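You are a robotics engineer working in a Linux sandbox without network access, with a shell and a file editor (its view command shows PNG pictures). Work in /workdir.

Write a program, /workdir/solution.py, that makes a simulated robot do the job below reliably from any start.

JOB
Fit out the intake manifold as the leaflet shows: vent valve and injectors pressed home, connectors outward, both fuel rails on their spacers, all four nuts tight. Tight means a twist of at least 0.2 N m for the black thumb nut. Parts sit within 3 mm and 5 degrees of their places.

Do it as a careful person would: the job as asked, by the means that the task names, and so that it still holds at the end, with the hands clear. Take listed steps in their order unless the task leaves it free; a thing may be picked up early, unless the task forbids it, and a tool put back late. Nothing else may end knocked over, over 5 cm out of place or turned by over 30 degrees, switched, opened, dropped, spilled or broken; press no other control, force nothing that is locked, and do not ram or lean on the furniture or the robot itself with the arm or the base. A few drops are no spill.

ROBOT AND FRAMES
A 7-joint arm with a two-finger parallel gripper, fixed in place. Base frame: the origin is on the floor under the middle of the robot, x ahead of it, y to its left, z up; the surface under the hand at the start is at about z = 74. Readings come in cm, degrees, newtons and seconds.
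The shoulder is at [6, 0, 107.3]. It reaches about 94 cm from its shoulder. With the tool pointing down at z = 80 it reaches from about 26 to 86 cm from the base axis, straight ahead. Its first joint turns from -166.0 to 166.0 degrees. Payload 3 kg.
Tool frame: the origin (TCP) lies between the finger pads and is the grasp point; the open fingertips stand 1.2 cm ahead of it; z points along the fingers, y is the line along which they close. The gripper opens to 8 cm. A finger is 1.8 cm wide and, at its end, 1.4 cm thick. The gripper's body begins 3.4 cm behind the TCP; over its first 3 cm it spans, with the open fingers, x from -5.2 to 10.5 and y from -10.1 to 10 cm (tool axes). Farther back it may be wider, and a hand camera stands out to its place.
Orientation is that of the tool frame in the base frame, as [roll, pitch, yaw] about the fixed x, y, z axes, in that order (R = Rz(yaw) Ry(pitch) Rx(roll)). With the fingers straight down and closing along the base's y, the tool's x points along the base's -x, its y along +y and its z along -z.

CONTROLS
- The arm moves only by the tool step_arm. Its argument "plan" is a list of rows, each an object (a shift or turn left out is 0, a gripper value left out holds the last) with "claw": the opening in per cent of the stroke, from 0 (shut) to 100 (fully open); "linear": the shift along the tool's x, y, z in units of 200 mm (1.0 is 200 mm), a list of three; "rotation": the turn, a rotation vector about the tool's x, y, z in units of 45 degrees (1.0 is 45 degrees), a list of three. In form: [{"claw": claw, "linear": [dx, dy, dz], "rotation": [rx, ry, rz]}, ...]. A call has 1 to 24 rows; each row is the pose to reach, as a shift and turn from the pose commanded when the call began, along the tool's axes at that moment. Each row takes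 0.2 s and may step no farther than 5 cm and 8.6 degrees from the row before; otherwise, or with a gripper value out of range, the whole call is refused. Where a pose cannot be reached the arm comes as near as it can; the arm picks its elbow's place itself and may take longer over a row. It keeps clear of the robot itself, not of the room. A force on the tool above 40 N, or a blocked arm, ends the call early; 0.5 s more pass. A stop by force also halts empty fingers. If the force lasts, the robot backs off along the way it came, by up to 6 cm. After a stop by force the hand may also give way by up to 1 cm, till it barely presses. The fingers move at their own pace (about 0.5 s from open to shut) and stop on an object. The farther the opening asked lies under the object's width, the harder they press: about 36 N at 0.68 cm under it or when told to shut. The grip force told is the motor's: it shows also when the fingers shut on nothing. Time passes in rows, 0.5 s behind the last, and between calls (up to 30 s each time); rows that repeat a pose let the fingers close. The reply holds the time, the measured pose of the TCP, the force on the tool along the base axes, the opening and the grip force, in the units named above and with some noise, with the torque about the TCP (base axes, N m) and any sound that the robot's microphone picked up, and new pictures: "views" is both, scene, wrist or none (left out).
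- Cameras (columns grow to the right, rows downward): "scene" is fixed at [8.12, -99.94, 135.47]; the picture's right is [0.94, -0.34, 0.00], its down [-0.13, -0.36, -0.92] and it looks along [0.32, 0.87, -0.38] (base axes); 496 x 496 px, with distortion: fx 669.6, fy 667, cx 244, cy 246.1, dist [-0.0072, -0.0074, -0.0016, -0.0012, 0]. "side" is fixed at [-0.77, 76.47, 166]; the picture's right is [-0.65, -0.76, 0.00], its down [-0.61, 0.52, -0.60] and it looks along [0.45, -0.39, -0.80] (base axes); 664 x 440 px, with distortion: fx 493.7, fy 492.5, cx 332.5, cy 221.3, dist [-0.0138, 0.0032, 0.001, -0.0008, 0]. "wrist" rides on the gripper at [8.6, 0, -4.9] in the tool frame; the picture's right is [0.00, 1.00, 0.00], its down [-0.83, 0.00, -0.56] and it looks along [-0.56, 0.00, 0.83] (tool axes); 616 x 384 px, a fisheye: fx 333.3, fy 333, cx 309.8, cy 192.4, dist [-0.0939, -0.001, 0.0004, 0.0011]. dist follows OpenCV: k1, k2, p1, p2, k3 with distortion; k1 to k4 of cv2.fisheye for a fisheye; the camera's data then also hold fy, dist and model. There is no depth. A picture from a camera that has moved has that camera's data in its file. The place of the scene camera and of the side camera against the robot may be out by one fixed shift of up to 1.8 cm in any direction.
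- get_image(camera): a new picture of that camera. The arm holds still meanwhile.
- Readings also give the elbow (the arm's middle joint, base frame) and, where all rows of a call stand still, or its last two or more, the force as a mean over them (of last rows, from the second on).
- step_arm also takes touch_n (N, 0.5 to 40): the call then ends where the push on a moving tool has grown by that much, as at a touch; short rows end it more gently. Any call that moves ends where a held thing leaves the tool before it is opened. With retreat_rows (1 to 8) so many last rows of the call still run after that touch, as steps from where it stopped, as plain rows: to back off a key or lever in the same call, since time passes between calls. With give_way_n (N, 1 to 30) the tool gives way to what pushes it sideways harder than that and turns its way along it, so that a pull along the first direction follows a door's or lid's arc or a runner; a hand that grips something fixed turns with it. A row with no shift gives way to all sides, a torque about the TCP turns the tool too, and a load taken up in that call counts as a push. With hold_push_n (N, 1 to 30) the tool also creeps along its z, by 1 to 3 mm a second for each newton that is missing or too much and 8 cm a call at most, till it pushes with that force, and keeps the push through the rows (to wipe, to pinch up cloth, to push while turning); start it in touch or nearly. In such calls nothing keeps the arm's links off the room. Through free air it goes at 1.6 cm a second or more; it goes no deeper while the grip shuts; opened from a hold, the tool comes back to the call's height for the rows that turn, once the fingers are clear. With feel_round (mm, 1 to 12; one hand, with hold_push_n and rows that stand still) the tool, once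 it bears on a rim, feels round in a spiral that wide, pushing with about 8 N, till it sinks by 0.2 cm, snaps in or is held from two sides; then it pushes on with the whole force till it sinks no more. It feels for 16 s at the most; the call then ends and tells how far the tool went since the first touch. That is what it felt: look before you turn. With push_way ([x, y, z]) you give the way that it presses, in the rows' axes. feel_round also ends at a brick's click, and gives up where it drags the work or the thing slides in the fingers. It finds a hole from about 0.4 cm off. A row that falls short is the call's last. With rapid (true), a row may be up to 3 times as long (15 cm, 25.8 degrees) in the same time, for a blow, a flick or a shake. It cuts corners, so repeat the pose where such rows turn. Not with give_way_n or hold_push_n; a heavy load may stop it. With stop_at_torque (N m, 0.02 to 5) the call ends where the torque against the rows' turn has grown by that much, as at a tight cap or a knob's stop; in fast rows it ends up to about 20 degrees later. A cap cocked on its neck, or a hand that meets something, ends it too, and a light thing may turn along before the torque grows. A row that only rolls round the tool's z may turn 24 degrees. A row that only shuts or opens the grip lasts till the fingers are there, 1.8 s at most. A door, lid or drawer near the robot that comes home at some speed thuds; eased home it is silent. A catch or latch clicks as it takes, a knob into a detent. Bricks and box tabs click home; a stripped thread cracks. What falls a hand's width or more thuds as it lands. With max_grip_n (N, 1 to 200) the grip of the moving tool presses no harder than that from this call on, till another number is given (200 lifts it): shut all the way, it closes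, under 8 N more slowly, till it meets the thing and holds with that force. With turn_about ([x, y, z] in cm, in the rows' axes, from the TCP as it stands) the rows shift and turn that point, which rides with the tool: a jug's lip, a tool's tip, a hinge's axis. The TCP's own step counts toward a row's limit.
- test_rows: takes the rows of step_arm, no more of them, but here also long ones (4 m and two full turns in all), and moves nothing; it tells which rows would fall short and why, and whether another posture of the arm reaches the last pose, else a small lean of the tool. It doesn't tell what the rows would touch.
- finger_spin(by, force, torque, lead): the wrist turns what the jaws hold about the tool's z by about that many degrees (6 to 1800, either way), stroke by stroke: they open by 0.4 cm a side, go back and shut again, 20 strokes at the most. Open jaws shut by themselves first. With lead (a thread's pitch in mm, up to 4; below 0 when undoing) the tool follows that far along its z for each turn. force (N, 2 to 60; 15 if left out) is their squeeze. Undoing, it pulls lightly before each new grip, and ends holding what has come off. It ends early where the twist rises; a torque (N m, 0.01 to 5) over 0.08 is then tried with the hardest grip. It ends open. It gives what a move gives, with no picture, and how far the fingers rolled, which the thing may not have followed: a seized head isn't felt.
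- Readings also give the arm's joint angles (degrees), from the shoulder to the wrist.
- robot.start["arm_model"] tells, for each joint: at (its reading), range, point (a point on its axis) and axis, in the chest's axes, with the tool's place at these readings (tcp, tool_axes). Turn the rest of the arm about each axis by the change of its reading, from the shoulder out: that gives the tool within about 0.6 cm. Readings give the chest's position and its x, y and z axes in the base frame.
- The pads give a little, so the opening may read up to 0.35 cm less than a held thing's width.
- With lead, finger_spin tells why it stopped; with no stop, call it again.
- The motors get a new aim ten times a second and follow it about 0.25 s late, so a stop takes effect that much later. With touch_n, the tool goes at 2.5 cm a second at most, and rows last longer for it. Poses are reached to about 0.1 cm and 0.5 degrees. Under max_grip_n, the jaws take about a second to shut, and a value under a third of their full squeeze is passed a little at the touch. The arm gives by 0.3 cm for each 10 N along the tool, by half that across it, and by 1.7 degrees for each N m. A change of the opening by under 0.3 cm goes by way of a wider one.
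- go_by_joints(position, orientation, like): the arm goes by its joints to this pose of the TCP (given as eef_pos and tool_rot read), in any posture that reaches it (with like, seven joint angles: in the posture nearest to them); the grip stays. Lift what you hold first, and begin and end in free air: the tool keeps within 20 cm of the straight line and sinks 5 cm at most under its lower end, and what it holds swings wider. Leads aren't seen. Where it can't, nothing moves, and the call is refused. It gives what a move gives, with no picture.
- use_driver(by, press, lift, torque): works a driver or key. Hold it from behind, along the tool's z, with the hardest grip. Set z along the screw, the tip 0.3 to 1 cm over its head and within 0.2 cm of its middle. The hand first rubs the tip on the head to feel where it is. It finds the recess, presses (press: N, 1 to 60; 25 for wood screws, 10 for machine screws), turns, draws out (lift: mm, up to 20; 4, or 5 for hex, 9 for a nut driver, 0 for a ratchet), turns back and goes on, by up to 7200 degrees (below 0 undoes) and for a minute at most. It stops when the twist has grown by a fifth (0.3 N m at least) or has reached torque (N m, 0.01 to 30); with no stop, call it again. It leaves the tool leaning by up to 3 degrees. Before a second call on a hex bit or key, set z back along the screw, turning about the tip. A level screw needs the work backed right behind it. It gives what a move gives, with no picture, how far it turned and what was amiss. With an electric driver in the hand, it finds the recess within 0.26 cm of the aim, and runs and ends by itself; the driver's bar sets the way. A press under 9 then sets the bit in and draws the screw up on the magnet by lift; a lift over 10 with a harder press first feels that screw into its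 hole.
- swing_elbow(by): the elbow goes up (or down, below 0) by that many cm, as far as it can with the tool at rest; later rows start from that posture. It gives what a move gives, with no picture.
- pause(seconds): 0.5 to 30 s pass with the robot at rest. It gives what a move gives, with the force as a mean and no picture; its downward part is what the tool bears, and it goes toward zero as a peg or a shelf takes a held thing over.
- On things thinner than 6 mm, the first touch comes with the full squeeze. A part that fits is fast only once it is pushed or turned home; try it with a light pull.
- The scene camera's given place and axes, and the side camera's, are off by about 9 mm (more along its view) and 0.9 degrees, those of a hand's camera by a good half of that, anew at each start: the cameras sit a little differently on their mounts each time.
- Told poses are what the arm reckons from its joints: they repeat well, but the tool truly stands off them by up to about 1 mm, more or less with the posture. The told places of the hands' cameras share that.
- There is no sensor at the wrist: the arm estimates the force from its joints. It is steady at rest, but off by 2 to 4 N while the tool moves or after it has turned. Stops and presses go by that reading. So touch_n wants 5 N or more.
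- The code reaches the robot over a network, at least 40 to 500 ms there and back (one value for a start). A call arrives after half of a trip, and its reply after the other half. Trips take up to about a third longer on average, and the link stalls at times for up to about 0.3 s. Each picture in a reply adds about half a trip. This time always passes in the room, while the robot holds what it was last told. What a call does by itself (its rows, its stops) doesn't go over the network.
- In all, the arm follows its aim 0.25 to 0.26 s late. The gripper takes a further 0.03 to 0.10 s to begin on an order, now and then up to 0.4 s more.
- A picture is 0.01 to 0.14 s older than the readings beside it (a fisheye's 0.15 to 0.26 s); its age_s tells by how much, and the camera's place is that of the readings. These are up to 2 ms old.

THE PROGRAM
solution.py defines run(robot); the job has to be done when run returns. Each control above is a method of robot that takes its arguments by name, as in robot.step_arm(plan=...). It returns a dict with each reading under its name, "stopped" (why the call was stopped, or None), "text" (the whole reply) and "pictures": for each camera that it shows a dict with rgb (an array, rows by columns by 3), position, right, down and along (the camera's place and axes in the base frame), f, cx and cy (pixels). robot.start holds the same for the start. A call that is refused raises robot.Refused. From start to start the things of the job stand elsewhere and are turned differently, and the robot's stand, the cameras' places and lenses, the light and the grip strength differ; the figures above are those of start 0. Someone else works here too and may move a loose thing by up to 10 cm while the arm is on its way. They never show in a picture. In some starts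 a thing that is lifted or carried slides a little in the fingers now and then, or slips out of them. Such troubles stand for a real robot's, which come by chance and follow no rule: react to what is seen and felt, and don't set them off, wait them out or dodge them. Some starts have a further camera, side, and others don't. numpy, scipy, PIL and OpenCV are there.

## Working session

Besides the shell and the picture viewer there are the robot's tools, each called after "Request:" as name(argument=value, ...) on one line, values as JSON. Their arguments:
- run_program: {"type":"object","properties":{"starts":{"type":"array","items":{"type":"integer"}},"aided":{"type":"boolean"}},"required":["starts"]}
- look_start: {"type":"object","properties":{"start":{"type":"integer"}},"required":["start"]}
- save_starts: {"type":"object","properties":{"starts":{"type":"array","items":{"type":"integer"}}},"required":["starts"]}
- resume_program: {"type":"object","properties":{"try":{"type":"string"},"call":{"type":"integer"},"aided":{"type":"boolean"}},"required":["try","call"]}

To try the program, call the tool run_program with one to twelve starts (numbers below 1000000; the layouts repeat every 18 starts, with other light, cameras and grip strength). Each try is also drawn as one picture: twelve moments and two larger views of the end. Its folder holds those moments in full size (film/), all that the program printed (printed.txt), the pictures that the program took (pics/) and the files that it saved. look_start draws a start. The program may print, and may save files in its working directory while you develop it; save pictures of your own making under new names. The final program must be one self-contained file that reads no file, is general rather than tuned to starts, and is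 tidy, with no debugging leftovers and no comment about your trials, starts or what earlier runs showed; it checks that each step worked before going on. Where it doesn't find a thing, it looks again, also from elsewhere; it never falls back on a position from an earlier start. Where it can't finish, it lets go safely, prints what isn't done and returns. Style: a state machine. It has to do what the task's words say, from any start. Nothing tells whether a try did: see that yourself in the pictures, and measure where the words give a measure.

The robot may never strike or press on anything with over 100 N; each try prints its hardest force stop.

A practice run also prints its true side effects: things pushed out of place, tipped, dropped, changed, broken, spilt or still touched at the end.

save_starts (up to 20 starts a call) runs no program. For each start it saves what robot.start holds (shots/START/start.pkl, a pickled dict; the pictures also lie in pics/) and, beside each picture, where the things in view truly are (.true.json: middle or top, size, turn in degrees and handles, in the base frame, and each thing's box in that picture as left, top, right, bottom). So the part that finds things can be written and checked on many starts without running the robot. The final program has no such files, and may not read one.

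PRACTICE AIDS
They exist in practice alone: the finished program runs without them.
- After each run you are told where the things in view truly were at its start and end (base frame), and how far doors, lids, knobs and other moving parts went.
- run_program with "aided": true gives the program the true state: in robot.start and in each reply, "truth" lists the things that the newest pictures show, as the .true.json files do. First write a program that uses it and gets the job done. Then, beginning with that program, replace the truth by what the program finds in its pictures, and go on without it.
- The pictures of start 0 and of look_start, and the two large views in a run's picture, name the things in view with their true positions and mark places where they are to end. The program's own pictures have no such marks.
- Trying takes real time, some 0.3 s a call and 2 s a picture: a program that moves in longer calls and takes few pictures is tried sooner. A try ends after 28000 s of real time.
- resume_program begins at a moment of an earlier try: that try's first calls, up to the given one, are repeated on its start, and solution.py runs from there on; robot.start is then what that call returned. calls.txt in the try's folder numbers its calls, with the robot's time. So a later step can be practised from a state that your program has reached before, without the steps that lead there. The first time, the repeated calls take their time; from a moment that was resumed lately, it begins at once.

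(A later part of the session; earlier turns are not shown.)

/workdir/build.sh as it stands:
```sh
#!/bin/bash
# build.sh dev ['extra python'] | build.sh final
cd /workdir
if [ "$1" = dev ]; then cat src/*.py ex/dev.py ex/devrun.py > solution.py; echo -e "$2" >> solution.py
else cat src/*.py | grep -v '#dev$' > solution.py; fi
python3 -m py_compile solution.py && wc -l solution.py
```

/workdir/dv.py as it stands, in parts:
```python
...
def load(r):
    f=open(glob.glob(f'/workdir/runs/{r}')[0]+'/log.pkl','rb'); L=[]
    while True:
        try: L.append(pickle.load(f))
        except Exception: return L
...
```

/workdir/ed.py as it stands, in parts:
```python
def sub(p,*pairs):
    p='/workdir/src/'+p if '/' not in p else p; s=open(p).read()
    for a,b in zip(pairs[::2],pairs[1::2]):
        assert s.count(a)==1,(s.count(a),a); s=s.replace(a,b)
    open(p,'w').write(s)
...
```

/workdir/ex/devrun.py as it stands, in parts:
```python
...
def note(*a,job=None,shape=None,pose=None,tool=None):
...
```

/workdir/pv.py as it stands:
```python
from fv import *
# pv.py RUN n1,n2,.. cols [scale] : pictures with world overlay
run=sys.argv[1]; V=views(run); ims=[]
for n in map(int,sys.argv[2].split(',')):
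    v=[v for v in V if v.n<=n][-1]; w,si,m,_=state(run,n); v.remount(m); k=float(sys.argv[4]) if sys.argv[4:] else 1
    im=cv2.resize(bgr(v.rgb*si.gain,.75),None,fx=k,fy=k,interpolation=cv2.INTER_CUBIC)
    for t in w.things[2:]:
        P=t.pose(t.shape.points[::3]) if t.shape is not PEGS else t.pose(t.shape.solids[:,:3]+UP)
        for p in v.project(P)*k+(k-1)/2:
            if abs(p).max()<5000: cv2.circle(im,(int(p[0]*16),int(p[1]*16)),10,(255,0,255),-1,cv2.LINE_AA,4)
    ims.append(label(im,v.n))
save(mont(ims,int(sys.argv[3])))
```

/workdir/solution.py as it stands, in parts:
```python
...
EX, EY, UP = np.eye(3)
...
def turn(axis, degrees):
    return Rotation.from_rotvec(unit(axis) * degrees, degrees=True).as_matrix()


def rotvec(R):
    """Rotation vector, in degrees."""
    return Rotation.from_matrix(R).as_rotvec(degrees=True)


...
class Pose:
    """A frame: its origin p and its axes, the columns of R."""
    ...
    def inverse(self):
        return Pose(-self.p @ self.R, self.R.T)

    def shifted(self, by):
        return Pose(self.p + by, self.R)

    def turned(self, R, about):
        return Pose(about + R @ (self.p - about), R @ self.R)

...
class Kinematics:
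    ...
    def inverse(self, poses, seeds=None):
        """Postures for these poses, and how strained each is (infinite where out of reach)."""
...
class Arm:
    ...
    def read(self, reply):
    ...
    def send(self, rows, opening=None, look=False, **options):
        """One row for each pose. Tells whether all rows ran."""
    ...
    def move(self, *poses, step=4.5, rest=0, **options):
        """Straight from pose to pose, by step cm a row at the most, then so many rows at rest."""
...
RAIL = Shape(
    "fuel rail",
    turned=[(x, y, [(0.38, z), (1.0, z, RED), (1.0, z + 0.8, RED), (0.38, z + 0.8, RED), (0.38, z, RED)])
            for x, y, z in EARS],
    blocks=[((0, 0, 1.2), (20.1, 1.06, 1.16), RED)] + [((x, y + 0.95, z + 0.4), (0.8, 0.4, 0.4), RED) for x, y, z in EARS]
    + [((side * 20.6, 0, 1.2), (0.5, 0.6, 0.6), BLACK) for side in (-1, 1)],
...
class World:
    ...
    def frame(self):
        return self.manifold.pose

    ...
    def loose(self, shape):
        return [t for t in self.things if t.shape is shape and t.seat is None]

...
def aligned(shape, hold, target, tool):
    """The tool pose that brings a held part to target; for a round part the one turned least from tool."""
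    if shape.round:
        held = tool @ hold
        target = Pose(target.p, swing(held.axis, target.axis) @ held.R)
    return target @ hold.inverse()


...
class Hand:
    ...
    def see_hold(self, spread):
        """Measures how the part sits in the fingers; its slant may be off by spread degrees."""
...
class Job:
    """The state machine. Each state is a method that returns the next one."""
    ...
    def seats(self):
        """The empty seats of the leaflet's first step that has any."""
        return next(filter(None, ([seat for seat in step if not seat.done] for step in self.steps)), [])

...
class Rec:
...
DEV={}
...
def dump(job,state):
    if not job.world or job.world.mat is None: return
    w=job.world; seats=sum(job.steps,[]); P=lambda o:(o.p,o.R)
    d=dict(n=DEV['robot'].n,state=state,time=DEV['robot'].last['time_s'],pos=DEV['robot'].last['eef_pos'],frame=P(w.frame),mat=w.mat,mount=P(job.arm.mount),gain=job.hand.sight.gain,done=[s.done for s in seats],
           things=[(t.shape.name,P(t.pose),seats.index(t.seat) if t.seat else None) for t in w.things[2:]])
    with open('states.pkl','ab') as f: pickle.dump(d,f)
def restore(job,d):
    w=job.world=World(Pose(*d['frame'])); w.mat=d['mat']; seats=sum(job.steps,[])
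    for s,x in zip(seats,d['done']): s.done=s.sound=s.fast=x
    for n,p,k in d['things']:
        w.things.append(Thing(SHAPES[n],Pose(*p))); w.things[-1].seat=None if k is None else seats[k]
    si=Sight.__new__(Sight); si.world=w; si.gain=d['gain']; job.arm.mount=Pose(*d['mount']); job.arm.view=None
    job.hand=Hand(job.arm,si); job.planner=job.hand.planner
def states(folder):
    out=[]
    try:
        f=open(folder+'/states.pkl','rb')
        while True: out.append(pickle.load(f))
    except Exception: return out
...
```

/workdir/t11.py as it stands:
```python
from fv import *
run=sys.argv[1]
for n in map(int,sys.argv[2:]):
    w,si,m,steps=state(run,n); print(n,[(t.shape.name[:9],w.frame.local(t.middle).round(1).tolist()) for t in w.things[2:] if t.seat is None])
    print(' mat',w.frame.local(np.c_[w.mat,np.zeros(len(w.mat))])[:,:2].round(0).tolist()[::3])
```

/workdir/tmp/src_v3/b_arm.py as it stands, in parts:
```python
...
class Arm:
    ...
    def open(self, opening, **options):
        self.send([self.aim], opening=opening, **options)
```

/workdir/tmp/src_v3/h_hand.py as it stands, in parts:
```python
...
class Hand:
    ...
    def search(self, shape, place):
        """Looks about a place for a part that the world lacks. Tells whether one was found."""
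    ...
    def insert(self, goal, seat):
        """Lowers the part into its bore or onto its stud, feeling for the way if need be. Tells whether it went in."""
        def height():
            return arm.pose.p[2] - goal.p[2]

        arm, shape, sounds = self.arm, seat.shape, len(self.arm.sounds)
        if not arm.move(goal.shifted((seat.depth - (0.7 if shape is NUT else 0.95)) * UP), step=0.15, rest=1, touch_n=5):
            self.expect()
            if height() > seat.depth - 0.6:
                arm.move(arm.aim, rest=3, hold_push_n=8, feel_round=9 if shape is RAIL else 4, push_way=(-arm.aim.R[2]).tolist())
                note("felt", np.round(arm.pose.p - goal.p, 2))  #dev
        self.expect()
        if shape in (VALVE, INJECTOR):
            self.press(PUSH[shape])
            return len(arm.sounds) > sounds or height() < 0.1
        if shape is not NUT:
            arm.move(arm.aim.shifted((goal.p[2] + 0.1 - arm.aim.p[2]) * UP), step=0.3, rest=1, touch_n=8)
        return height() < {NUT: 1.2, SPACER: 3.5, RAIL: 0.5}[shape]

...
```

```bash
cd /workdir; python3 ls.py 016_start10 380:700 | cut -c1-1500; python3 ls.py 016_start11 400:700 | cut -c1-1700
```

```text
 [-.02 -.05 .07] C.88 [.03 .08 -.16] [1.1 .3 .] y-18.0/90
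384 spa .87[8.1 -17.2 1.5] t0 c0.0 p0 >c0.0 H.88/-0 [-. -.04 .08] C.88 [.05 .06 -.19] [2.9 -1.6 .1] y-89.0/90
399 spa .80[32.7 -10.7 2.2] t1 c0.0 p0 >c0.0 H.89/0 felt [.03 -.07 .12] C.81 [.01 -. -.14] [.1 .8 -20.1] y-37.0/-110
414 spa .69[50.7 . 1.5] t0 c2.7 p39 H.77/-34 >c1.0 H.85/-34 [-.02 -.01 .08] C.87 [-.02 -.12 -.15] [-1.7 -.8 -.1] y-173.0/-90 C.83 [-.07 -.09 -.18] [-1.5 .6 .1] y-173.0/-90 C.69 [-.04 -.01 -.07] [-.1 -.1 -2.3] y88.0/-92 C.71 [-.07 -.07 -.08] [-.7 .3 1.7] y92.0/-88 C.80 [.04 -. -.18] [-.7 . .1] y-37.0/-90 C.78 [-.1 -.17 -.06] [-1.5 .5 -.5] y91.0/-91 C.90 [-.02 .04 .02] [-.4 -.1 .3] C.86 [.05 .07 -.17] [2.9 -1.6 -.] y-89.0/90 C.71 [-.01 -.08 -.13] [-.5 .1 2.9] y-87.0/93 C.74 [-.01 -.07 -.11] [-.6 .5 .2] y-90.0/90 C.74 [.02 -.08 -.1] [-.7 .2 -.4] y-90.0/90 C.85 [.05 .07 -.16] [1.3 .1 .] y-18.0/90 C.75 [.04 -.09 -.15] [-.3 . -.3] y-90.0/90 C.75 [-.03 -. -.1] [-.1 -.2 3.3] y94.0/-87 ADJUST C.74 [-.03 .02 -.13] [-. -.2 4.1] y94.0/-86 ADJUST C.73 [-.04 -.01 -.13] [-.4 -.1 2.9] y94.0/-87 ADJUST C.75 [-.03 -. -.13] [-.5 -. 2.3] y94.0/-88
499 rai .76/1[27.9 20.3 1.2] t0 c2.7 p-9r14 >c0.1 | SETBACK the fuel rail slipped out SEARCH C.78 [-.01 -.01 -.13] [-.1 -.3 .3] y91.0/-90 C.80 [.05 .01 -.18] [-.8 -.1 .] y-37.0/-90 C.72 [-.05 -.04 -.08] [-.6 -.1 2.4] y92.0/-88 C.89 [-.06 .02 .01] [-.3 .2 .2] C.85 [.06 .08 -.16] [2.9 -1.5 .1] y-89.0/90 C.71 [.01 -.05 -.13] [-.1 .1 3.1] y-87.0/93 C.75 [. -.06 -.11] [-.5 .4 .2] y-90.0/90 C.76 [.03 -.06 -.13] [-.2 .1 -.4] y-90.0/90 C.87 [. .13 -.15] [2. .9 .1] y-18.0/90 C.84 [-.07 -.15 -.1] [-2.1 1. .1] y-173.0/-90 C.70 [-.03 .02 -.1] [.2 -. -2.1] y88.0/-92 C.73 [-.05 .05 -.11] [.4 -. 2.4] y94.0/-88 C.74 [.02 -.06 -.14] [-.4 .2 -.2] y-90.0/90
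538 rai .80/1[-30.3 19.4 1.2] t0 c0.1 p0 >c0.0 H.70/-0 [.05 -.05 .1] C.85 [.06 -.02 -.12] [.6 . .] y-90.0/90 SURVEY SURVEY SURVEY LEAVE
 C.86 [.04 .11 -.22] [1.9 .3 -.4] y-69.0/45
403 spa .86[28.6 -19.1 1.4] t0 c0.6 p9 >c0.1 H.88/-9 [.05 .06 .03] C.86 [.01 -.11 -.17] [-2.3 -1.9 .1] y62.0/-135 C.88 [.02 -.11 -.17] [-2.2 -1.9 -.1] y62.0/-135 C.76 [.03 -.14 -.11] [-1.1 -.4 -.4] y44.0/-135 C.80 [-.06 .01 -.13] [.1 .4 -2.7] y43.0/-138 ADJUST C.79 [.04 -.11 -.11] [-.9 -.4 1.1] y45.0/-134 C.86 [-.01 .08 -.21] [1.2 .9 -.2] y-69.0/45 C.73 [.07 -.05 -.14] [-.5 -.4 -1.7] y-137.0/43 C.71 [.06 -.05 -.15] [-.5 -.2 -1.7] y-137.0/43 C.91 [-.05 -.02 -.01] [-.8 -.1 -.1] C.87 [-.02 -.08 -.21] [-1.8 -1.1 -.1] y-78.0/-135 C.76 [-.03 .01 -.15] [-.2 -. 1.4] y46.0/-134 C.76 [-.01 .03 -.14] [. -.1 -2.5] y42.0/-138 C.87 [-.02 .1 -.18] [1.5 .5 -.1] y-92.0/45 C.73 [.06 -.05 -.17] [-.3 -.1 1.] y-134.0/46 C.74 [.06 -.07 -.18] [-.2 -.2 -1.1] y-137.0/44
459 rai .81/1[26.4 19.7 1.2] t0 c0.1 p0 >c0.2 H.70/0 felt [-.19 -.16 .1] C.86 [.01 -. -.22] [-1.3 .1 -.] y45.0/-135
477 rai .74/1[-25.8 21.7 1.2] t0 .74/1[-25.8 21.7 1.2] t0 SEARCH
484 rai .74[-25.7 21.6 1.2] t0 c6.5 p9r-14 >c0.5 H.66/-9 felt home False [.11 .01 1.38] >c3.7 H.71/-1 H.73/6 H.70/13 H.66/20 | SETBACK the fuel rail does not keep still in the fingers MOVE_ASIDE | SETBACK the fuel rail slipped out SEARCH C.92 [-.02 -.02 -.06] [-.7 -.6 .] C.79 [-.04 -.06 -.22] [.6 .2 .1] y-75.0/45 C.70 [.06 -.07 -.22] [-.3 -.1 .8] y-134.0/46 C.71 [.08 -.07 -.13] [-.5 -.4 -1.5] y-137.0/43 ADJUST C.70 [.09 -.11 -.13] [-1.1 -.6 .] y-135.0/45 C.85 [-.03 .09 -.23] [1.1 1.4 .] y-69.0/45 C.69 [.07 -.09 -.17] [-.8 -.1 -2.2] y-137.0/43 C.73 [.05 -.28 .] [-1.9 -1.4 -2.7] y-137.0/42 ADJUST | SETBACK no room above a fitted part C.74 [.07 -.03 -.01] [1.2 -1.6 -2.1] y-137.0/43
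545 rai .66[-1.4 -6.8 12.1] t32 c1.2 p9r11 >c0.6 H.65/-9 home False [.08 .06 1.42] snap snap >c3.5 H.65/-9 home False [-.01 .05 1.4] snap snap >c6.8 H.65/-9 home False [.04 -.05 1.37] snap snap MOVE_ASIDE SEARCH
578 rai .67[34.9 13.8 1.3] t12 .59/1[35.3 13.9 .9] t5 SEARCH
584 rai .64[35. 13.8 1.1] t9 .67/1[35.4 13.8 2.1] t1 SEARCH
590 rai .56[35.1 13.8 1.1] t9 .66/1[35.1 13.8 2.] t1 c3.9 p0r1 >c1.6 H.71/0 H.71/0 home False [-.02 -.01 1.36] >c9.3 H.71/0 home False [.06 .04 1.32] >c12.6 H.71/0 home False [-.01 .08 1.28] MOVE_ASIDE SEARCH
626 rai .56[38.2 17.6 1.2] t0 c5.4 p19r14 >c4.9 H.62/-20 H.62/-20 home False [.01 .02 1.63] >c8.1 H.62/-20 home False [.01 .04 1.57] >c11.4 H.62/-21 home False [.05 -.03 1.68] MOVE_ASIDE SEARCH
662 rai .39[38.7 17.5 1.2] t0 .44/1[38.5 17.6 1.2] t0 SEARCH
668 rai .48[38.7 17.6 1.2] t7 c8.9 p0r2 TOW SEARCH | Traceback (most recent call last): |  File "solution.py", line 2156, in run |  try: job.run() |  ~~~~~~~^^ |  File "solution.py", line 1834, in run |  state = getattr(self, state.name.lower())() |  File "solution.py", line 2155, in <lambda> |  ch=job.choose; job.choose=lambda:State.LEAVE if STOP(job) else ch() |  ~~^^ |  File "solution.py", line 1940, in choose |  self.grasp = self.planner.grasp(self.thing, self.bound_for, limit) |  ~~~~~~~~~~~~~~~~~~^^^^^^^^^^^^^^^^^^^^^^^^^^^^^^^^^^^ |  File "solution.py", line 1385, in grasp |  options = self.grasp_options(thing, direct) if direct or best.cost > CARRY else [] |  ~~~~~~~~~~~~~~~~~~^^^^^^^^^^^^^^^ |  File "solution.py", line 1377, in grasp_options |  floors = lowest([pose for _, pose in options], hand_boxes(2)) |  File "solution.py", line 635, in lowest |  return p[:, 2] + (R[:, 2] @ boxes[:, :3].T - abs(R[:, 2]) @ boxes[:, 3:6].T).min(1) |  ~^^^^^^ | IndexError: too many indices for array: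 array is 1-dimensional, but 2 were indexed
```

```bash
cd /workdir; python3 ls.py 016_start10 498:514 v; python3 t11.py 016_start10 499 520 570 585 600 | grep -v mat; python3 ls.py 016_start11 483:506 v
```

```text
  #498 8P p=[63.0 -3.88 92.68] F=[.5 .1 2.3] gap=7.99/0
  #499 11P p=[71.46 -4.49 92.58] F=[.0 1.2 1.0] gap=7.99/0
check .75 [-.03 -. -.13] [-.5 -. 2.3] at [-16.8 11.1 8.2] t1 TRUE [.11 -.03 -.02] t0 y94.0/-88
== CHOOSE injector t=1183
== PICK fuel rail t=1183
  #500 18P p=[73.24 -47.28 83.08] F=[-4.8 5.9 2.5] gap=3.81/0
confirm 1 .76 [.25 .07] at [27.9 20.3 1.2] t0 TRUE [-.26 -.03 .12] t0 y-90.0/90
grasp c2.7 w2.3/3.8 True [27.2 19. 2.3] h0 p-9 r14
  #501 4 p=[73.31 -47.04 83.06] F=[-5.6 4.8 3.7] gap=3.81/0
  #502 15 {touch_n: 7} p=[75.06 -48.24 76.44] F=[1.6 .5 .7] gap=3.81/0
  #503 1 {max_grip_n: 200} p=[75.07 -48.32 76.75] F=[-1.6 -.4 4.8] gap=2.19/28
  #504 4 p=[75.07 -48.18 79.32] F=[1.0 -1.1 -4.8] gap=2.19/28
== RIGHT fuel rail t=1202
== FIT fuel rail t=1202
placing c0.1 [. -10.2 10.4] [-.6 -10.3 13.1] h0 p-10 r0
  #505 24 p=[68.23 -47.85 91.38] F=[.6 -.3 2.8] gap=0.00/22 row 9: the held thing left the tool; the commanded pose is
SETBACK the fuel rail slipped out
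== RECOVER fuel rail t=1206
  #506 1 p=[68.36 -47.9 91.32] F=[-.4 -.6 1.4] gap=1.00/0
  #507 4 p=[67.06 -46.87 96.62] F=[1.3 -2.6 -.2] gap=1.00/0
== SEARCH fuel rail t=1209
  #508 9P p=[74.35 -33.89 103.66] F=[-1.0 -.3 .2] gap=7.99/0
  #509 14P p=[60.45 -41.35 105.21] F=[2.3 -2.4 -1.6] gap=7.99/0
  #510 5P p=[60.45 -41.35 105.21] F=[2.5 -2.5 -1.6] gap=7.99/0
  #511 14P p=[57.01 -56.67 103.49] F=[6.4 -3.2 -3.0] gap=7.99/0
== CHOOSE fuel rail t=1221
== CHECK injector t=1221
  #512 13P p=[63.7 -35.6 92.65] F=[5.8 -1.8 -1.4] gap=7.99/0
  #513 8P p=[67.71 -38.12 93.39] F=[4.9 -3.3 -.5] gap=7.99/0
check .78 [-.01 -.01 -.13] [-.1 -.3 .3] at [16.7 11. 8.2] t0 TRUE [.04 -.07 -.06] t0 y91.0/-90
== CHOOSE injector t=1227
== CHECK spacer t=1227
  #514 8P p=[60.38 -30.18 94.85] F=[3.3 -2.9 -1.3] gap=7.99/0
499 [('leaflet', [-0.8, 33.2, 13.0]), ('fuel rail', [28.2, 20.3, 1.2]), ('fuel rail', [-30.4, 19.5, 1.2]), ('injector ', [-31.5, -2.0, 0.9]), ('peg board', [30.6, -2.0, 0.4]), ('valve blo', [40.9, -2.0, 0.9]), ('pegs', [30.6, -2.0, 1.4]), ('nut', [21.7, -18.3, 0.8]), ('nut', [26.0, 12.3, 0.8]), ('nut', [43.2, -8.4, 0.9]), ('nut', [39.0, 10.1, 0.8])]
520 [('leaflet', [-0.8, 33.2, 13.0]), ('fuel rail', [-30.4, 19.5, 1.2]), ('injector ', [-31.5, -2.0, 0.9]), ('peg board', [30.6, -2.0, 0.4]), ('valve blo', [40.9, -2.0, 0.9]), ('pegs', [30.6, -2.0, 1.4]), ('nut', [21.7, -18.3, 0.8]), ('nut', [26.0, 12.3, 0.8]), ('nut', [43.2, -8.4, 0.9]), ('nut', [39.0, 10.1, 0.8]), ('fuel rail', [28.1, 22.8, 1.2])]
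570 [('leaflet', [-0.8, 33.2, 13.0]), ('injector ', [-31.5, -2.0, 0.9]), ('peg board', [30.6, -2.0, 0.4]), ('valve blo', [40.9, -2.0, 0.9]), ('pegs', [30.6, -2.0, 1.4]), ('nut', [21.7, -18.3, 0.8]), ('nut', [26.0, 12.3, 0.8]), ('nut', [43.2, -8.4, 0.9]), ('nut', [39.0, 10.1, 0.8]), ('fuel rail', [28.1, 22.8, 1.2])]
585 [('leaflet', [-0.9, 33.1, 13.0]), ('fuel rail', [28.0, 22.8, 1.2]), ('injector ', [-31.5, -2.0, 0.9]), ('peg board', [30.5, -2.0, 0.4]), ('valve blo', [40.9, -2.0, 0.9]), ('pegs', [30.5, -2.0, 1.4]), ('nut', [26.0, 12.4, 0.8]), ('nut', [21.7, -18.3, 0.8]), ('nut', [39.1, 10.1, 0.8]), ('nut', [43.3, -8.4, 0.8])]
600 [('leaflet', [-0.8, 33.1, 13.0]), ('fuel rail', [28.1, 22.8, 1.2]), ('injector ', [-31.5, -2.0, 0.9]), ('peg board', [30.6, -2.0, 0.4]), ('valve blo', [40.9, -2.0, 0.9]), ('pegs', [30.6, -2.0, 1.4]), ('nut', [21.7, -18.3, 0.8]), ('nut', [26.0, 12.4, 0.8]), ('nut', [39.1, 10.1, 0.8]), ('nut', [43.3, -8.4, 0.8])]

  #483 go_by_joints p=[76.28 -33.12 105.34] F=[.3 -.6 -1.3] gap=7.95/0
  #484 5P p=[76.23 -33.1 100.65] F=[.0 -1.3 -1.1] gap=7.95/0
== CHOOSE fuel rail t=1307
== PICK fuel rail t=1307
  #485 12P p=[85.36 -16.36 83.13] F=[.6 -.7 .0] gap=3.76/0
confirm 3 .74 [.02 .07] at [-25.7 21.6 1.2] t0 TRUE [-.05 .02 .16] t0 y48.0/-132
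grasp c6.5 w2.3/3.8 True [-23.6 22.7 2.3] h-177 p9 r-14
  #486 4 p=[85.36 -16.36 83.13] F=[.6 -.4 -.2] gap=3.76/0
  #487 15 {touch_n: 7} p=[85.81 -18.45 76.47] F=[-.9 -.9 .4] gap=3.76/0
  #488 1 {max_grip_n: 200} p=[85.89 -18.41 76.77] F=[-1.7 .1 3.9] gap=2.18/39
  #489 4 p=[85.58 -17.57 79.29] F=[-1.8 .1 -6.1] gap=2.18/39
== RIGHT fuel rail t=1332
== FIT fuel rail t=1332
placing c0.5 [. -10.2 10.4] [-2. -10.1 13.] h0 p9 r0
  #490 24 p=[65.15 -2.66 89.52] F=[-2.2 -3.0 -4.2] gap=2.18/39
  #491 16 p=[47.35 -10.43 91.57] F=[-3.1 -2.1 -3.1] gap=2.18/38
  #492 5P p=[47.3 -10.45 90.13] F=[-2.5 -2.1 -2.2] gap=2.18/39
hold .66 [-1.94 .07 .63] slant -9.0 [.3 .73] at [-.2 -9. 14.7] t1 TRUE [-.28 -.14 .07] t1 y-135.0/45
line up [.02 .05 -.01] [.27 .73]
  #493 3 p=[47.09 -10.41 89.53] F=[-2.7 -1.2 -2.4] gap=2.18/39
line err [-. .1 -.33] [-.1 .18 -.39]
  #494 9 {touch_n: 5} p=[47.17 -10.4 89.12] F=[-.7 -1.4 -5.1] gap=2.18/40 row 6: TOUCH aske
  #495 4 {hold_push_n: 8 feel_round: 9 push_way: [-.15815806725448356 -.0017233613258019961 .9874123028340629]} p=[47.2 -10.49 88.43] F=[-1.9 -2.1 -3.0] gap=2.18/39 row
felt [.11 .02 1.37]
  #496 6 {touch_n: 8} p=[47.2 -10.5 88.44] F=[1.3 -.8 -4.9] gap=2.18/39 row 2: TOUCH aske
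home False [.11 .01 1.38]
  #497 7 p=[47.2 -10.48 91.77] F=[-.4 -2.3 -5.5] gap=2.18/39 {heard: pop}
placing c3.7 [. -10.2 10.4] [-1.8 -10.3 12.9] h0 p8 r0
  #498 3 p=[47.11 -10.51 91.7] F=[-.2 -1.7 -5.4] gap=2.18/39
  #499 5P p=[47.17 -10.47 90.31] F=[3.2 2.0 -3.1] gap=2.15/39
hold .71 [-1.91 .05 1.32] slant -1.1 [.76 7.91] at [-.3 -9. 14.2] t8 TRUE [-.44 -.14 .18] t8 y-135.0/45
line up [.02 .05 -.01] [.44 7.91]
  #500 4P p=[47.29 -10.36 90.71] F=[2.9 .4 -4.0] gap=2.15/39
hold .73 [-1.7 .04 1.62] slant 6.0 [.5 7.09] at [-.5 -9. 14.5] t7 TRUE [-.53 -.04 .16] t8 y-135.0/45
line up [.01 .08 -.01] [.08 7.09]
  #501 4P p=[47.3 -10.29 90.77] F=[2.9 3.3 -4.5] gap=2.18/39
hold .70 [-1.43 .07 1.89] slant 12.8 [.51 6.79] at [-.6 -9.1 14.5] t7 TRUE [-.67 -.1 .24] t7 y-135.0/45
line up [.05 .08 -.01] [.09 6.79]
  #502 4P p=[47.34 -10.25 90.89] F=[4.8 5.6 -2.3] gap=2.18/38
hold .66 [-1.11 .07 2.17] slant 20.0 [.56 7.22] at [-.7 -9.1 14.5] t7 TRUE [-.75 -.11 .32] t7 y-135.0/45
line up [.05 .03 -.01] [.16 7.22]
SETBACK the fuel rail does not keep still in the fingers
== RECOVER fuel rail t=1371
  #503 1 {max_grip_n: 200} p=[47.34 -10.25 90.89] F=[4.9 5.5 -2.3] gap=2.18/39
  #504 3 p=[47.16 -10.42 92.77] F=[-.1 -2.2 -4.0] gap=2.18/39
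== MOVE_ASIDE fuel rail t=1373
  #505 24 p=[51.43 -14.76 95.15] F=[-.7 -1.6 -.4] gap=0.00/31 row 7: the held thing left the tool; the commanded pose is
SETBACK the fuel rail slipped out
== RECOVER fuel rail t=1378
  #506 1 p=[51.35 -14.59 95.1] F=[.1 -1.7 -1.0] gap=0.99/0
```

View /workdir/runs/016_start10/film.png

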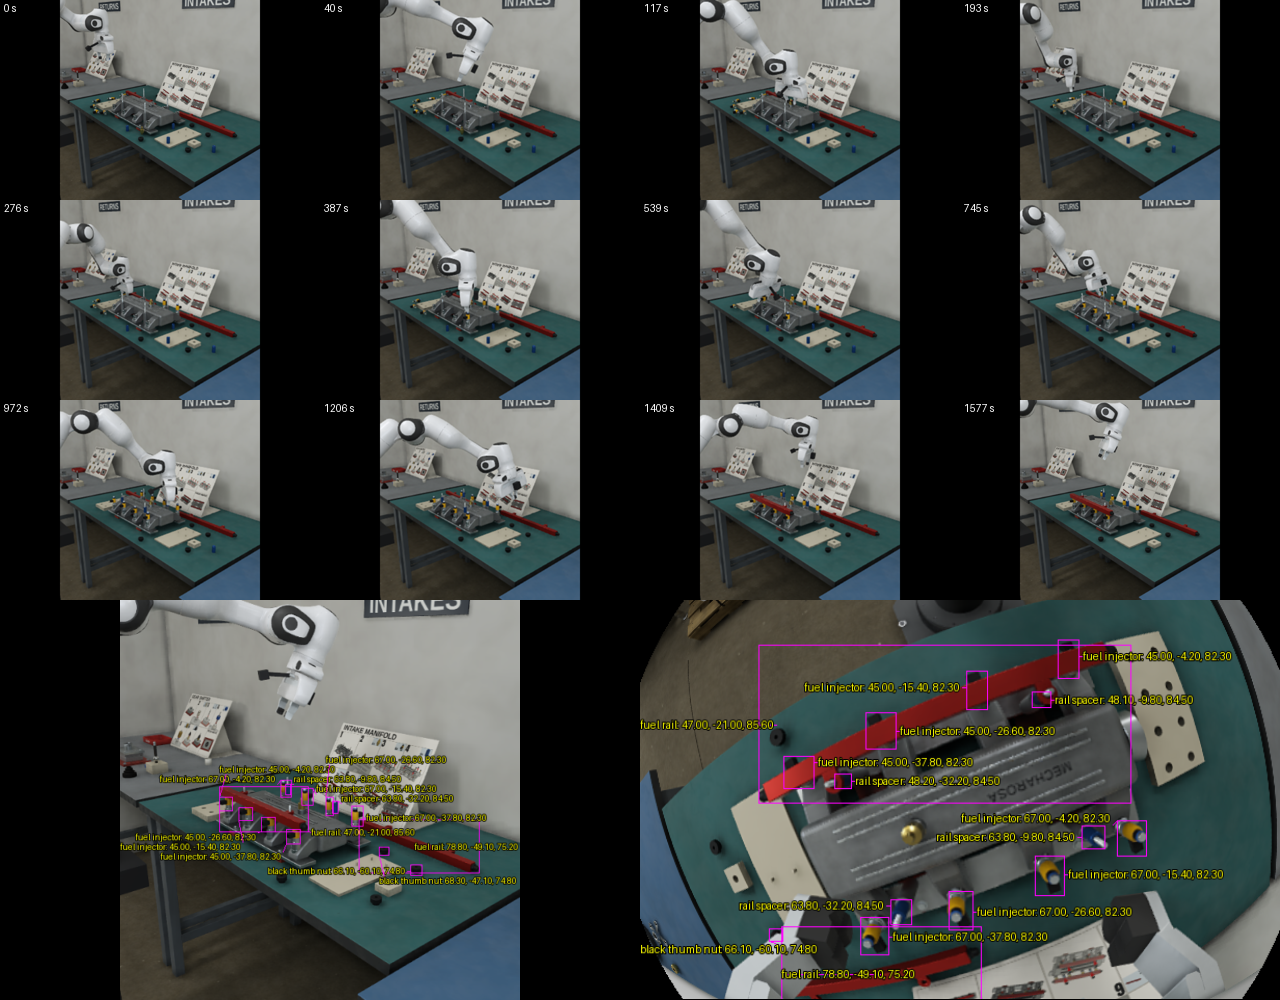

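```bash
cd /workdir; python3 pv.py 016_start11 485,492,499,509,552,576 2; grep -h -A3 "^== RIGHT fuel" -B3 runs/01[56]*/log.txt | grep "max_grip" | sed 's/.*gap=//' | tr '\n' ' '; for d in runs/015* runs/016*; do python3 ls.py ${d#runs/} | grep " rai " | cut -c1-175 | sed "s/^/${d#runs/} /"; done | head -40
```

```text
2.20/21   2.20/21   2.18/40   2.18/40   2.19/35  {'stops so far': '1, the hardest at 40 N'} 2.19/35  {'stops so far': '1, the hardest at 40 N'} 2.18/26   2.20/25   2.20/33   2.20/33   2.18/44   2.18/44   2.19/28   2.20/28   2.18/39   2.18/39   2.38/39   2.38/39   2.38/39   2.20/43   2.20/43   2.18/34   2.18/34   2.18/42   2.18/42   2.20/30   2.20/30   015_start1 466 rai .80/1[-22.5 21.1 1.2] t0 c0.0 p0 >c0.0 H.68/-1 [.08 -.07 .2] C.83 [.07 .01 -.16] [.5 -.1 .]
015_start1 483 rai .81/1[26.2 21.3 1.2] t0 c0.1 p0 >c0.2 H.68/-0 felt [.2 -.31 .03] C.87 [-.1 .04 -.28] [-1.4 .2 .2] y135.0/-45
015_start15 468 rai .77/1[27.6 21.6 1.2] t0 c2.0 p19r-5 >c0.4 H.64/-20 felt [.04 .16 .14] C.85 [.02 .07 -.17] [-1. . .] y90.0/-90
015_start15 487 rai .68/1[-20.1 22.9 1.2] t0 .68/1[-20.1 22.9 1.2] t0 SEARCH
015_start15 493 rai .72[-20.1 22.9 1.2] t0 c2.5 p29 >c0.9 H.62/-31 [.06 -.02 .1] C.85 [-. .05 -.12] [.1 -.1 .1] y-90.0/90
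015_start16 486 rai .76/1[23.3 18.4 1.2] t0 c2.2 p0r9 >c0.0 H.74/1 [-.04 . .2] C.85 [.06 .08 -.08] [1. .1 .] y-45.0/135
015_start16 503 rai .80/1[-32.3 21.6 1.2] t0 c0.0 p0 >c0.0 H.74/0 felt [.14 -.19 .04] C.86 [-.07 .03 -.13] [-1. .1 .] y135.0/-45
015_start17 440 rai .72/1[20.8 20.6 1.2] t0 c1.8 p0r9 >c0.2 H.71/0 felt [.02 -.24 .03] C.87 [-.06 .11 -.23] [-1.1 . .] y90.0/-90
015_start17 458 rai .76/1[-22.6 21.2 1.2] t0 c1.0 p19 >c0.5 H.63/-20 felt [.08 -.22 .09] C.83 [.06 -.05 -.18] [-.9 -.1 .1] y-90.0/90
015_start7 453 rai .79/1[-24.8 19.2 1.2] t0 c0.4 p-9 >c0.1 H.72/10 [.11 -.05 .02] C.84 [.05 -.03 -.14] [.3 -. .] y-45.0/135
015_start7 471 rai .82/1[26.3 19.3 1.2] t0 c0.1 p0 >c0.2 H.71/-0 [-.05 .03 .07] C.83 [-.07 .03 -.18] [-1.6 -.1 .1] y135.0/-45
015_start8 466 rai .82/1[22.5 20. 1.2] t0 c0.4 p0r4 >c0.0 H.71/0 [-.04 .12 .07] C.85 [-.02 .01 -.13] [-.5 -. .] y-45.0/135
015_start8 484 rai .78/1[-21.9 21.1 1.2] t0 c1.3 p0r-9 >c0.2 H.74/1 felt [-.08 .14 .08] C.87 [.02 .06 -.23] [-1.4 . .] y135.0/-45
016_start10 499 rai .76/1[27.9 20.3 1.2] t0 c2.7 p-9r14 >c0.1 | SETBACK the fuel rail slipped out SEARCH C.78 [-.01 -.01 -.13] [-.1 -.3 .3] y91.0/-90 C.80 [.05 .01 -.18] [-.8 -.1 .] y-37.
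016_start10 538 rai .80/1[-30.3 19.4 1.2] t0 c0.1 p0 >c0.0 H.70/-0 [.05 -.05 .1] C.85 [.06 -.02 -.12] [.6 . .] y-90.0/90 SURVEY SURVEY SURVEY LEAVE
016_start11 459 rai .81/1[26.4 19.7 1.2] t0 c0.1 p0 >c0.2 H.70/0 felt [-.19 -.16 .1] C.86 [.01 -. -.22] [-1.3 .1 -.] y45.0/-135
016_start11 477 rai .74/1[-25.8 21.7 1.2] t0 .74/1[-25.8 21.7 1.2] t0 SEARCH
016_start11 484 rai .74[-25.7 21.6 1.2] t0 c6.5 p9r-14 >c0.5 H.66/-9 felt home False [.11 .01 1.38] >c3.7 H.71/-1 H.73/6 H.70/13 H.66/20 | SETBACK the fuel rail does not keep still in the
016_start11 545 rai .66[-1.4 -6.8 12.1] t32 c1.2 p9r11 >c0.6 H.65/-9 home False [.08 .06 1.42] snap snap >c3.5 H.65/-9 home False [-.01 .05 1.4] snap snap >c6.8 H.65/-9 home False [.04 -.
016_start11 578 rai .67[34.9 13.8 1.3] t12 .59/1[35.3 13.9 .9] t5 SEARCH
016_start11 584 rai .64[35. 13.8 1.1] t9 .67/1[35.4 13.8 2.1] t1 SEARCH
016_start11 590 rai .56[35.1 13.8 1.1] t9 .66/1[35.1 13.8 2.] t1 c3.9 p0r1 >c1.6 H.71/0 H.71/0 home False [-.02 -.01 1.36] >c9.3 H.71/0 home False [.06 .04 1.32] >c12.6 H.71/0 home False 
016_start11 626 rai .56[38.2 17.6 1.2] t0 c5.4 p19r14 >c4.9 H.62/-20 H.62/-20 home False [.01 .02 1.63] >c8.1 H.62/-20 home False [.01 .04 1.57] >c11.4 H.62/-21 home False [.05 -.03 1.68]
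016_start11 662 rai .39[38.7 17.5 1.2] t0 .44/1[38.5 17.6 1.2] t0 SEARCH
016_start11 668 rai .48[38.7 17.6 1.2] t7 c8.9 p0r2 TOW SEARCH | Traceback (most recent call last): |  File "solution.py", line 2156, in run |  try: job.run() |  ~~~~~~~^^ |  File "soluti
016_start12 475 rai .78/1[-21.6 22.3 1.2] t0 c1.1 p0r-9 >c0.1 H.69/0 felt [.01 -.14 .08] C.82 [.05 .01 -.09] [-.6 .1 .1] y-45.0/135
016_start12 494 rai .77/1[33.6 18.9 1.2] t0 c0.0 p0 >c0.0 H.68/-0 [.03 -.1 .12] C.84 [-.05 .09 -.06] [-.2 -. .] y135.0/-45
016_start3 453 rai .78/1[-22.7 21.2 1.2] t0 .78/1[-22.7 21.2 1.2] t0 SEARCH
016_start3 459 rai .76[-22.8 21.2 1.2] t0 c1.5 p0 >c0.0 H.72/-0 [.04 -.05 .19] C.84 [-.01 .01 -.11] [.3 . .1] y-135.0/45
016_start3 475 rai .70/1[21.9 21.5 1.2] t0 c1.1 p0r9 >c0.2 H.74/0 felt [-.02 -.03 .01] C.86 [-.11 .02 -.11] [-.9 -.1 -.] y45.0/-135
016_start4 430 rai .81/1[-24.1 15.9 1.2] t0 c0.0 p0 >c0.0 H.70/-0 [-.01 -.08 .14] C.86 [-.04 .09 -.16] [-.8 -.1 .1]
016_start4 446 rai .80/1[24.4 21.7 1.2] t0 c0.6 p0r4 >c0.0 H.67/-0 felt [-.01 .09 .05] C.84 [.06 -.02 -.09] [.5 -. .1] y-45.0/135
016_start9 440 rai .81/1[23. 20.8 1.2] t0 c0.3 p0 >c0.0 H.72/-0 [.04 -. .1] C.84 [.05 .03 -.11] [.2 . .1] y-45.0/135
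016_start9 456 rai .79/1[-22.7 21.2 1.2] t0 c0.5 p0r-4 >c0.2 H.73/1 felt [-.19 .2 .09] C.86 [-.05 .04 -.18] [-1. -. .1] y135.0/-45
```

View /workdir/v/a.png

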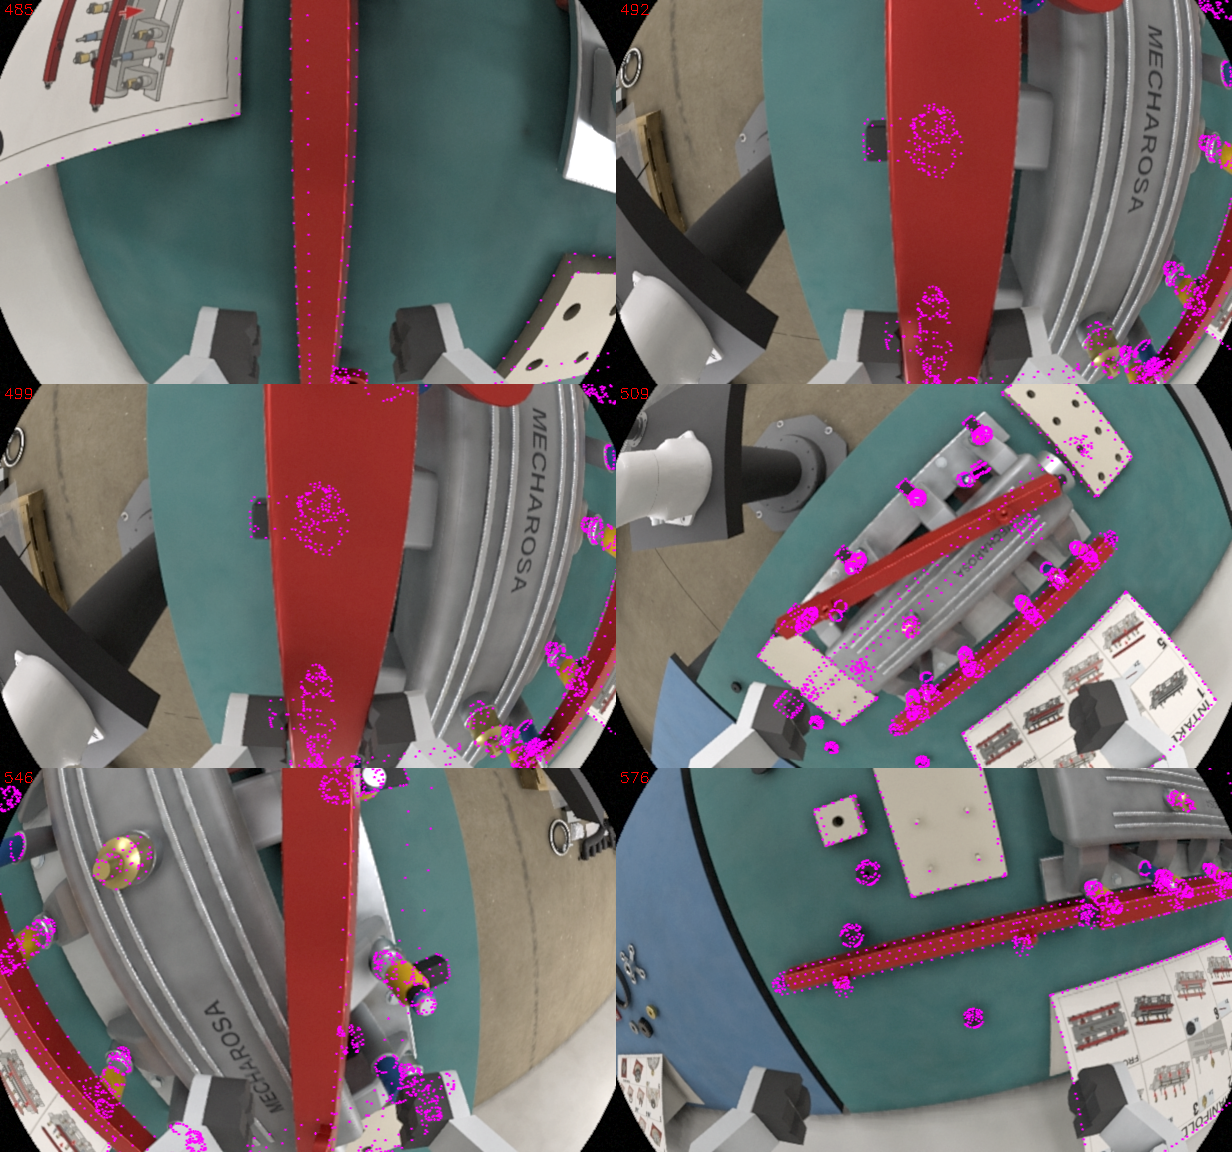

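```bash
cd /workdir; cat > t12.py <<'E'
import glob,re
for d in sorted(glob.glob('runs/01[56]*')):
    cur='';o=''
    for l in open(d+'/log.txt'):
        l=re.sub(r'\[ ','[',re.sub(r' +\]',']',re.sub(r' +',' ',l.strip())))
        if l.startswith('=='):
            cur=l
        if 'PICK fuel' in cur and l.startswith('confirm'): o=d[5:]+' C'+(re.search(r'TRUE (\[.*?\])',l) or [0,'?'])[1]
        if 'PICK fuel' in cur and l.startswith('grasp'): o+=' '+' '.join(l.split()[-4:])
        if 'FIT fuel' in cur and o:
            if l.startswith('hold'): o+=' H'+re.search(r'(\[.*?\])',l)[1]+' T'+(re.search(r'TRUE (\[.*?\])',l) or [0,'?'])[1]
            if l.startswith('line err'): o+=' E'+l[9:]
            if l.startswith('felt'): o+=' '+l
            if l.startswith('home'): print(o.replace('0.','.'),l[5:9]); o=''
E
python3 t12.py
```

```text
015_start1 C[-.27 -.16 .08] 1.6] h-179 p0 r0 H[-.06 .12 -.03] T? E[.02 -.01 .02] [.13 .09 -.11] True
015_start1 C[-.58 -.03 .08] 1.6] h0 p0 r0 H[.05 .11 .17] T? E[.04 -.01 -.02] [.01 -.16 .14] felt [.2 -.31 -.03] True
015_start15 C[-.09 -.04 .03] 2.] h-176 p19 r-5 H[.49 -.01 .37] T[.13 -. .23] E[.11 .09 .11] [.26 .17 .15] felt [.04 .16 .14] True
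015_start15 C[-.05 -.01 .03] 1.6] h-179 p29 r0 H[1.27 -.02 .67] T[-.03 .01 .12] E[.08 -.04 -.02] [.06 -.16 .24] True
015_start16 C[-.05 .03 .05] 2.] h-3 p0 r9 H[-.32 .03 .52] T[.02 .02 -.16] E[-.04 -.03 -.02] [.02 .11 .1] True
015_start16 C[-.34 -.05 .04] 1.6] h-177 p0 r0 H[.13 .03 .1] T[-.42 -.08 .03] E[-.11 .05 .07] [.04 -.18 .12] felt [.13 -.17 -.01] True
015_start17 C[-.04 -.02 .08] 2.] h0 p0 r9 H[1.68 . .36] T[-.48 -.06 .04] E[. . .11] [.22 .12 .02] felt [.03 -.23 -.03] True
015_start17 C[-.28 -.05 .03] 1.6] h-179 p19 r0 H[.07 .02 -.03] T[-.36 .01 .05] E[.08 -.02 -.08] [-.27 -.19 -.06] felt [.08 -.21 .1] True
015_start7 C[-.2 -.05 .13] 1.6] h168 p-9 r0 H[.01 .05 .08] T[-.19 -.05 .04] E[.06 -.01 -.18] [.34 .05 .15] True
015_start7 C[-.13 -. .09] 1.6] h0 p0 r0 H[-.14 .01 -.01] T[-.11 -.04 .06] E[-.03 .06 .03] [.1 .21 -.15] True
015_start8 C[-.29 -.08 .01] 1.6] h0 p0 r4 H[-.06 .1 -.06] T[-.27 -.05 -.11] E[.02 .02 .04] [.04 .29 -.04] True
015_start8 C[-.18 -.08 .03] 2.] h-179 p0 r-9 H[-.01 .09 .4] T[-.24 -.01 -.1] E[.16 .05 -.05] [.1 .13 .15] felt [-.09 .15 -.09] True
016_start10 C[-.07 -.05 .08] 1.6] h175 p0 r0 H[-. .03 .02] T[-.15 -.05 .05] E[.08 -.06 .02] [-. -.31 .02] True
016_start11 C[-.21 -.11 .16] 1.6] h1 p0 r0 H[-.03 . .01] T[-.24 -.02 .09] E[.05 .04 -.06] [-.01 .02 .23] felt [-.22 -.16 -.04] True
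016_start11 C[-.05 .02 .16] 2.3] h-177 p9 r-14 H[-1.94 .07 .63] T[-.28 -.14 .07] E[-. .1 -.33] [-.1 .18 -.39] felt [.11 .02 1.37] Fals
016_start11 C[.66 -1.32 -.49] 11.9] h161 p9 r11 H[.1 .01 -.05] T[.7 -1.21 -.65] E[.02 .04 -.] [-.14 .48 -.12] Fals
016_start11 C[-.32 1.11 -.04] 2.5] h0 p0 r1 H[2.05 -.03 .78] T[-.31 1.2 -.83] H[1.72 -.03 .76] T[-.03 1.23 -.78] E[-.01 -. -.02] [.05 -.36 -.09] Fals
016_start11 C[.38 1.45 -.37] 2.3] h0 p19 r14 H[-.65 -.01 .18] T[.37 1.21 -.45] H[-.63 -.04 .15] T[.29 1.2 -.35] E[-.05 -.03 -.34] [.11 .1 .19] Fals
016_start12 C[.03 .14 .01] 2.] h177 p0 r-9 H[.2 .05 .41] T[-.06 .02 .08] E[-.1 .01 .1] [-.06 .16 -.25] felt [.02 -.15 -.01] True
016_start12 C[-.06 .04 .04] 1.6] h-177 p0 r0 H[.02 .06 -.02] T[-.09 -.03 .12] E[.01 -.03 -.07] [-.26 .13 .24] True
016_start3 C[-.1 .04 .06] 1.6] h179 p0 r0 H[2.05 .01 -.08] T[-.07 -.02 .13] E[-.07 -.08 .12] [-.03 .13 .11] True
016_start3 C[.11 . .07] 2.] h0 p0 r9 H[.16 .03 .25] T[-.23 -.04 .06] E[.01 -.03 -.06] [.13 .32 .25] felt [-.03 -.04 .01] True
016_start4 C[-.13 .02 .09] 1.6] h177 p0 r0 H[-.03 .05 .1] T? E[-.04 -.03 .06] [.26 .49 -.1] True
016_start4 C[.02 -.08 .09] 1.6] h0 p0 r4 H[.67 .05 -.15] T? E[-. -.06 .07] [-.06 .36 -.06] felt [-. .12 -.01] True
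016_start9 C[-.04 .01 .1] 1.6] h0 p0 r0 H[.03 .01 .07] T[.09 -.03 .12] E[.01 -. -.01] [.21 -.07 .06] True
016_start9 C[-.16 -.02 .1] 1.6] h179 p0 r-4 H[-. .01 .26] T[-.17 .06 .08] E[.06 -.04 .07] [.05 .22 -.03] felt [-.19 .19 -.09] True
```

```bash
cd /workdir; cat ed.py; python3 - <<'E'
from ed import *
sub('h_hand','''                note("felt", np.round(arm.pose.p - goal.p, 2))  #dev
''','''                note("felt", np.round(arm.pose.p - goal.p, 2))  #dev
''')
E
```

```text
def sub(p,*pairs):
    p='/workdir/src/'+p if '/' not in p else p; s=open(p).read()
    for a,b in zip(pairs[::2],pairs[1::2]):
        assert s.count(a)==1,(s.count(a),a); s=s.replace(a,b)
    open(p,'w').write(s)
def fn(p,name,new):
    """replace a def (method or function) by new text"""
    import re
    p='/workdir/src/'+p; s=open(p).read(); m=list(re.finditer(r'^( *)def %s\('%name,s,re.M)); assert len(m)==1,(name,len(m)); m=m[0]
    e=re.compile(r'\n+(?= {0,%d}\S)|\n*\Z'%len(m[1])).search(s,m.end())
    open(p,'w').write((s[:m.start()]+new.strip('\n') if new.strip() else s[:m.start()].rstrip('\n'))+s[e.start():])Traceback (most recent call last):
  File "<stdin>", line 2, in <module>
  File "/workdir/ed.py", line 2, in sub
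    p='/workdir/src/'+p if '/' not in p else p; s=open(p).read()
                                                  ~~~~^^^
FileNotFoundError: [Errno 2] No such file or directory: '/workdir/src/h_hand'
```

```bash
cd /workdir; cat > ex/e_rail.py <<'E'
def setup(robot,run,n):
    robot=DEV['robot']=Rec(robot); job=DEV['job']=Job(robot)
    d=[d for d in states('/workdir/runs/'+run) if d['n']<=n][-1]; restore(job,d); robot.n=n
    return robot,job
def lastfit(run,n,kind):
    f=open(f'/workdir/runs/{run}/fits.pkl','rb'); L=[]
    try:
        while True: L.append(pickle.load(f))
    except Exception: pass
    x=[x for x in L if x[0]<=n and x[1].startswith(kind)][-1]
    f=open(f'/workdir/runs/{run}/log.pkl','rb')
    while True:
        o=pickle.load(f)
        if o['n']==x[0]: break
    return Pose(o["eef_pos"], Rotation.from_euler("xyz", o["tool_rot"], degrees=True).as_matrix()).inverse()@Pose(x[3],x[4])
E
python3 - <<'E'
import re
exec(open('/workdir/solution.py').read().split("import pickle, time")[0]); import pickle
exec(open('/workdir/ex/e_rail.py').read())
h=lastfit('016_start11',493,'hold'); pickle.dump((h.p,h.R),open('/workdir/tmp/hold11.pkl','wb'))
E
cat > ex/e1.py <<'E'
def run(robot):
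    robot,job=setup(robot,'016_start11',493); arm,hand,w=job.arm,job.hand,job.world
    rail=w.loose(RAIL)[0]; seat=job.seats[0]; hand.part=rail; hand.hold=Pose(*pickle.load(open('/workdir/tmp/hold11.pkl','rb')))
    goal=aligned(RAIL,hand.hold,w.frame@seat.pose,arm.aim)
    def show(t):
        arm.send([arm.aim]*3,look=True); hand.see_hold(10); print(t,'h',np.round(arm.pose.p-goal.p,2),np.round(rotvec(arm.pose.R@goal.R.T),2),arm.force,arm.torque,arm.sounds)
    show('start')
    arm.move(goal.shifted(1.35*UP),step=.15,rest=1,touch_n=5); show('touch')
    arm.move(arm.aim, rest=3, hold_push_n=8, feel_round=9, push_way=(-arm.aim.R[2]).tolist()); print(arm.stopped); show('felt')
    for yaw in (1,2):
        if arm.pose.p[2]-goal.p[2]<0.6: break
        arm.send([arm.aim.turned(turn(UP,yaw*s),arm.aim.p) for s in np.sin(np.linspace(0,2*np.pi,20))],hold_push_n=7,push_way=(-arm.aim.R[2]).tolist()); print(arm.stopped); show('wig')
E
./build.sh dev "$(cat ex/e_rail.py ex/e1.py)"
```

```text
2184 solution.py
```

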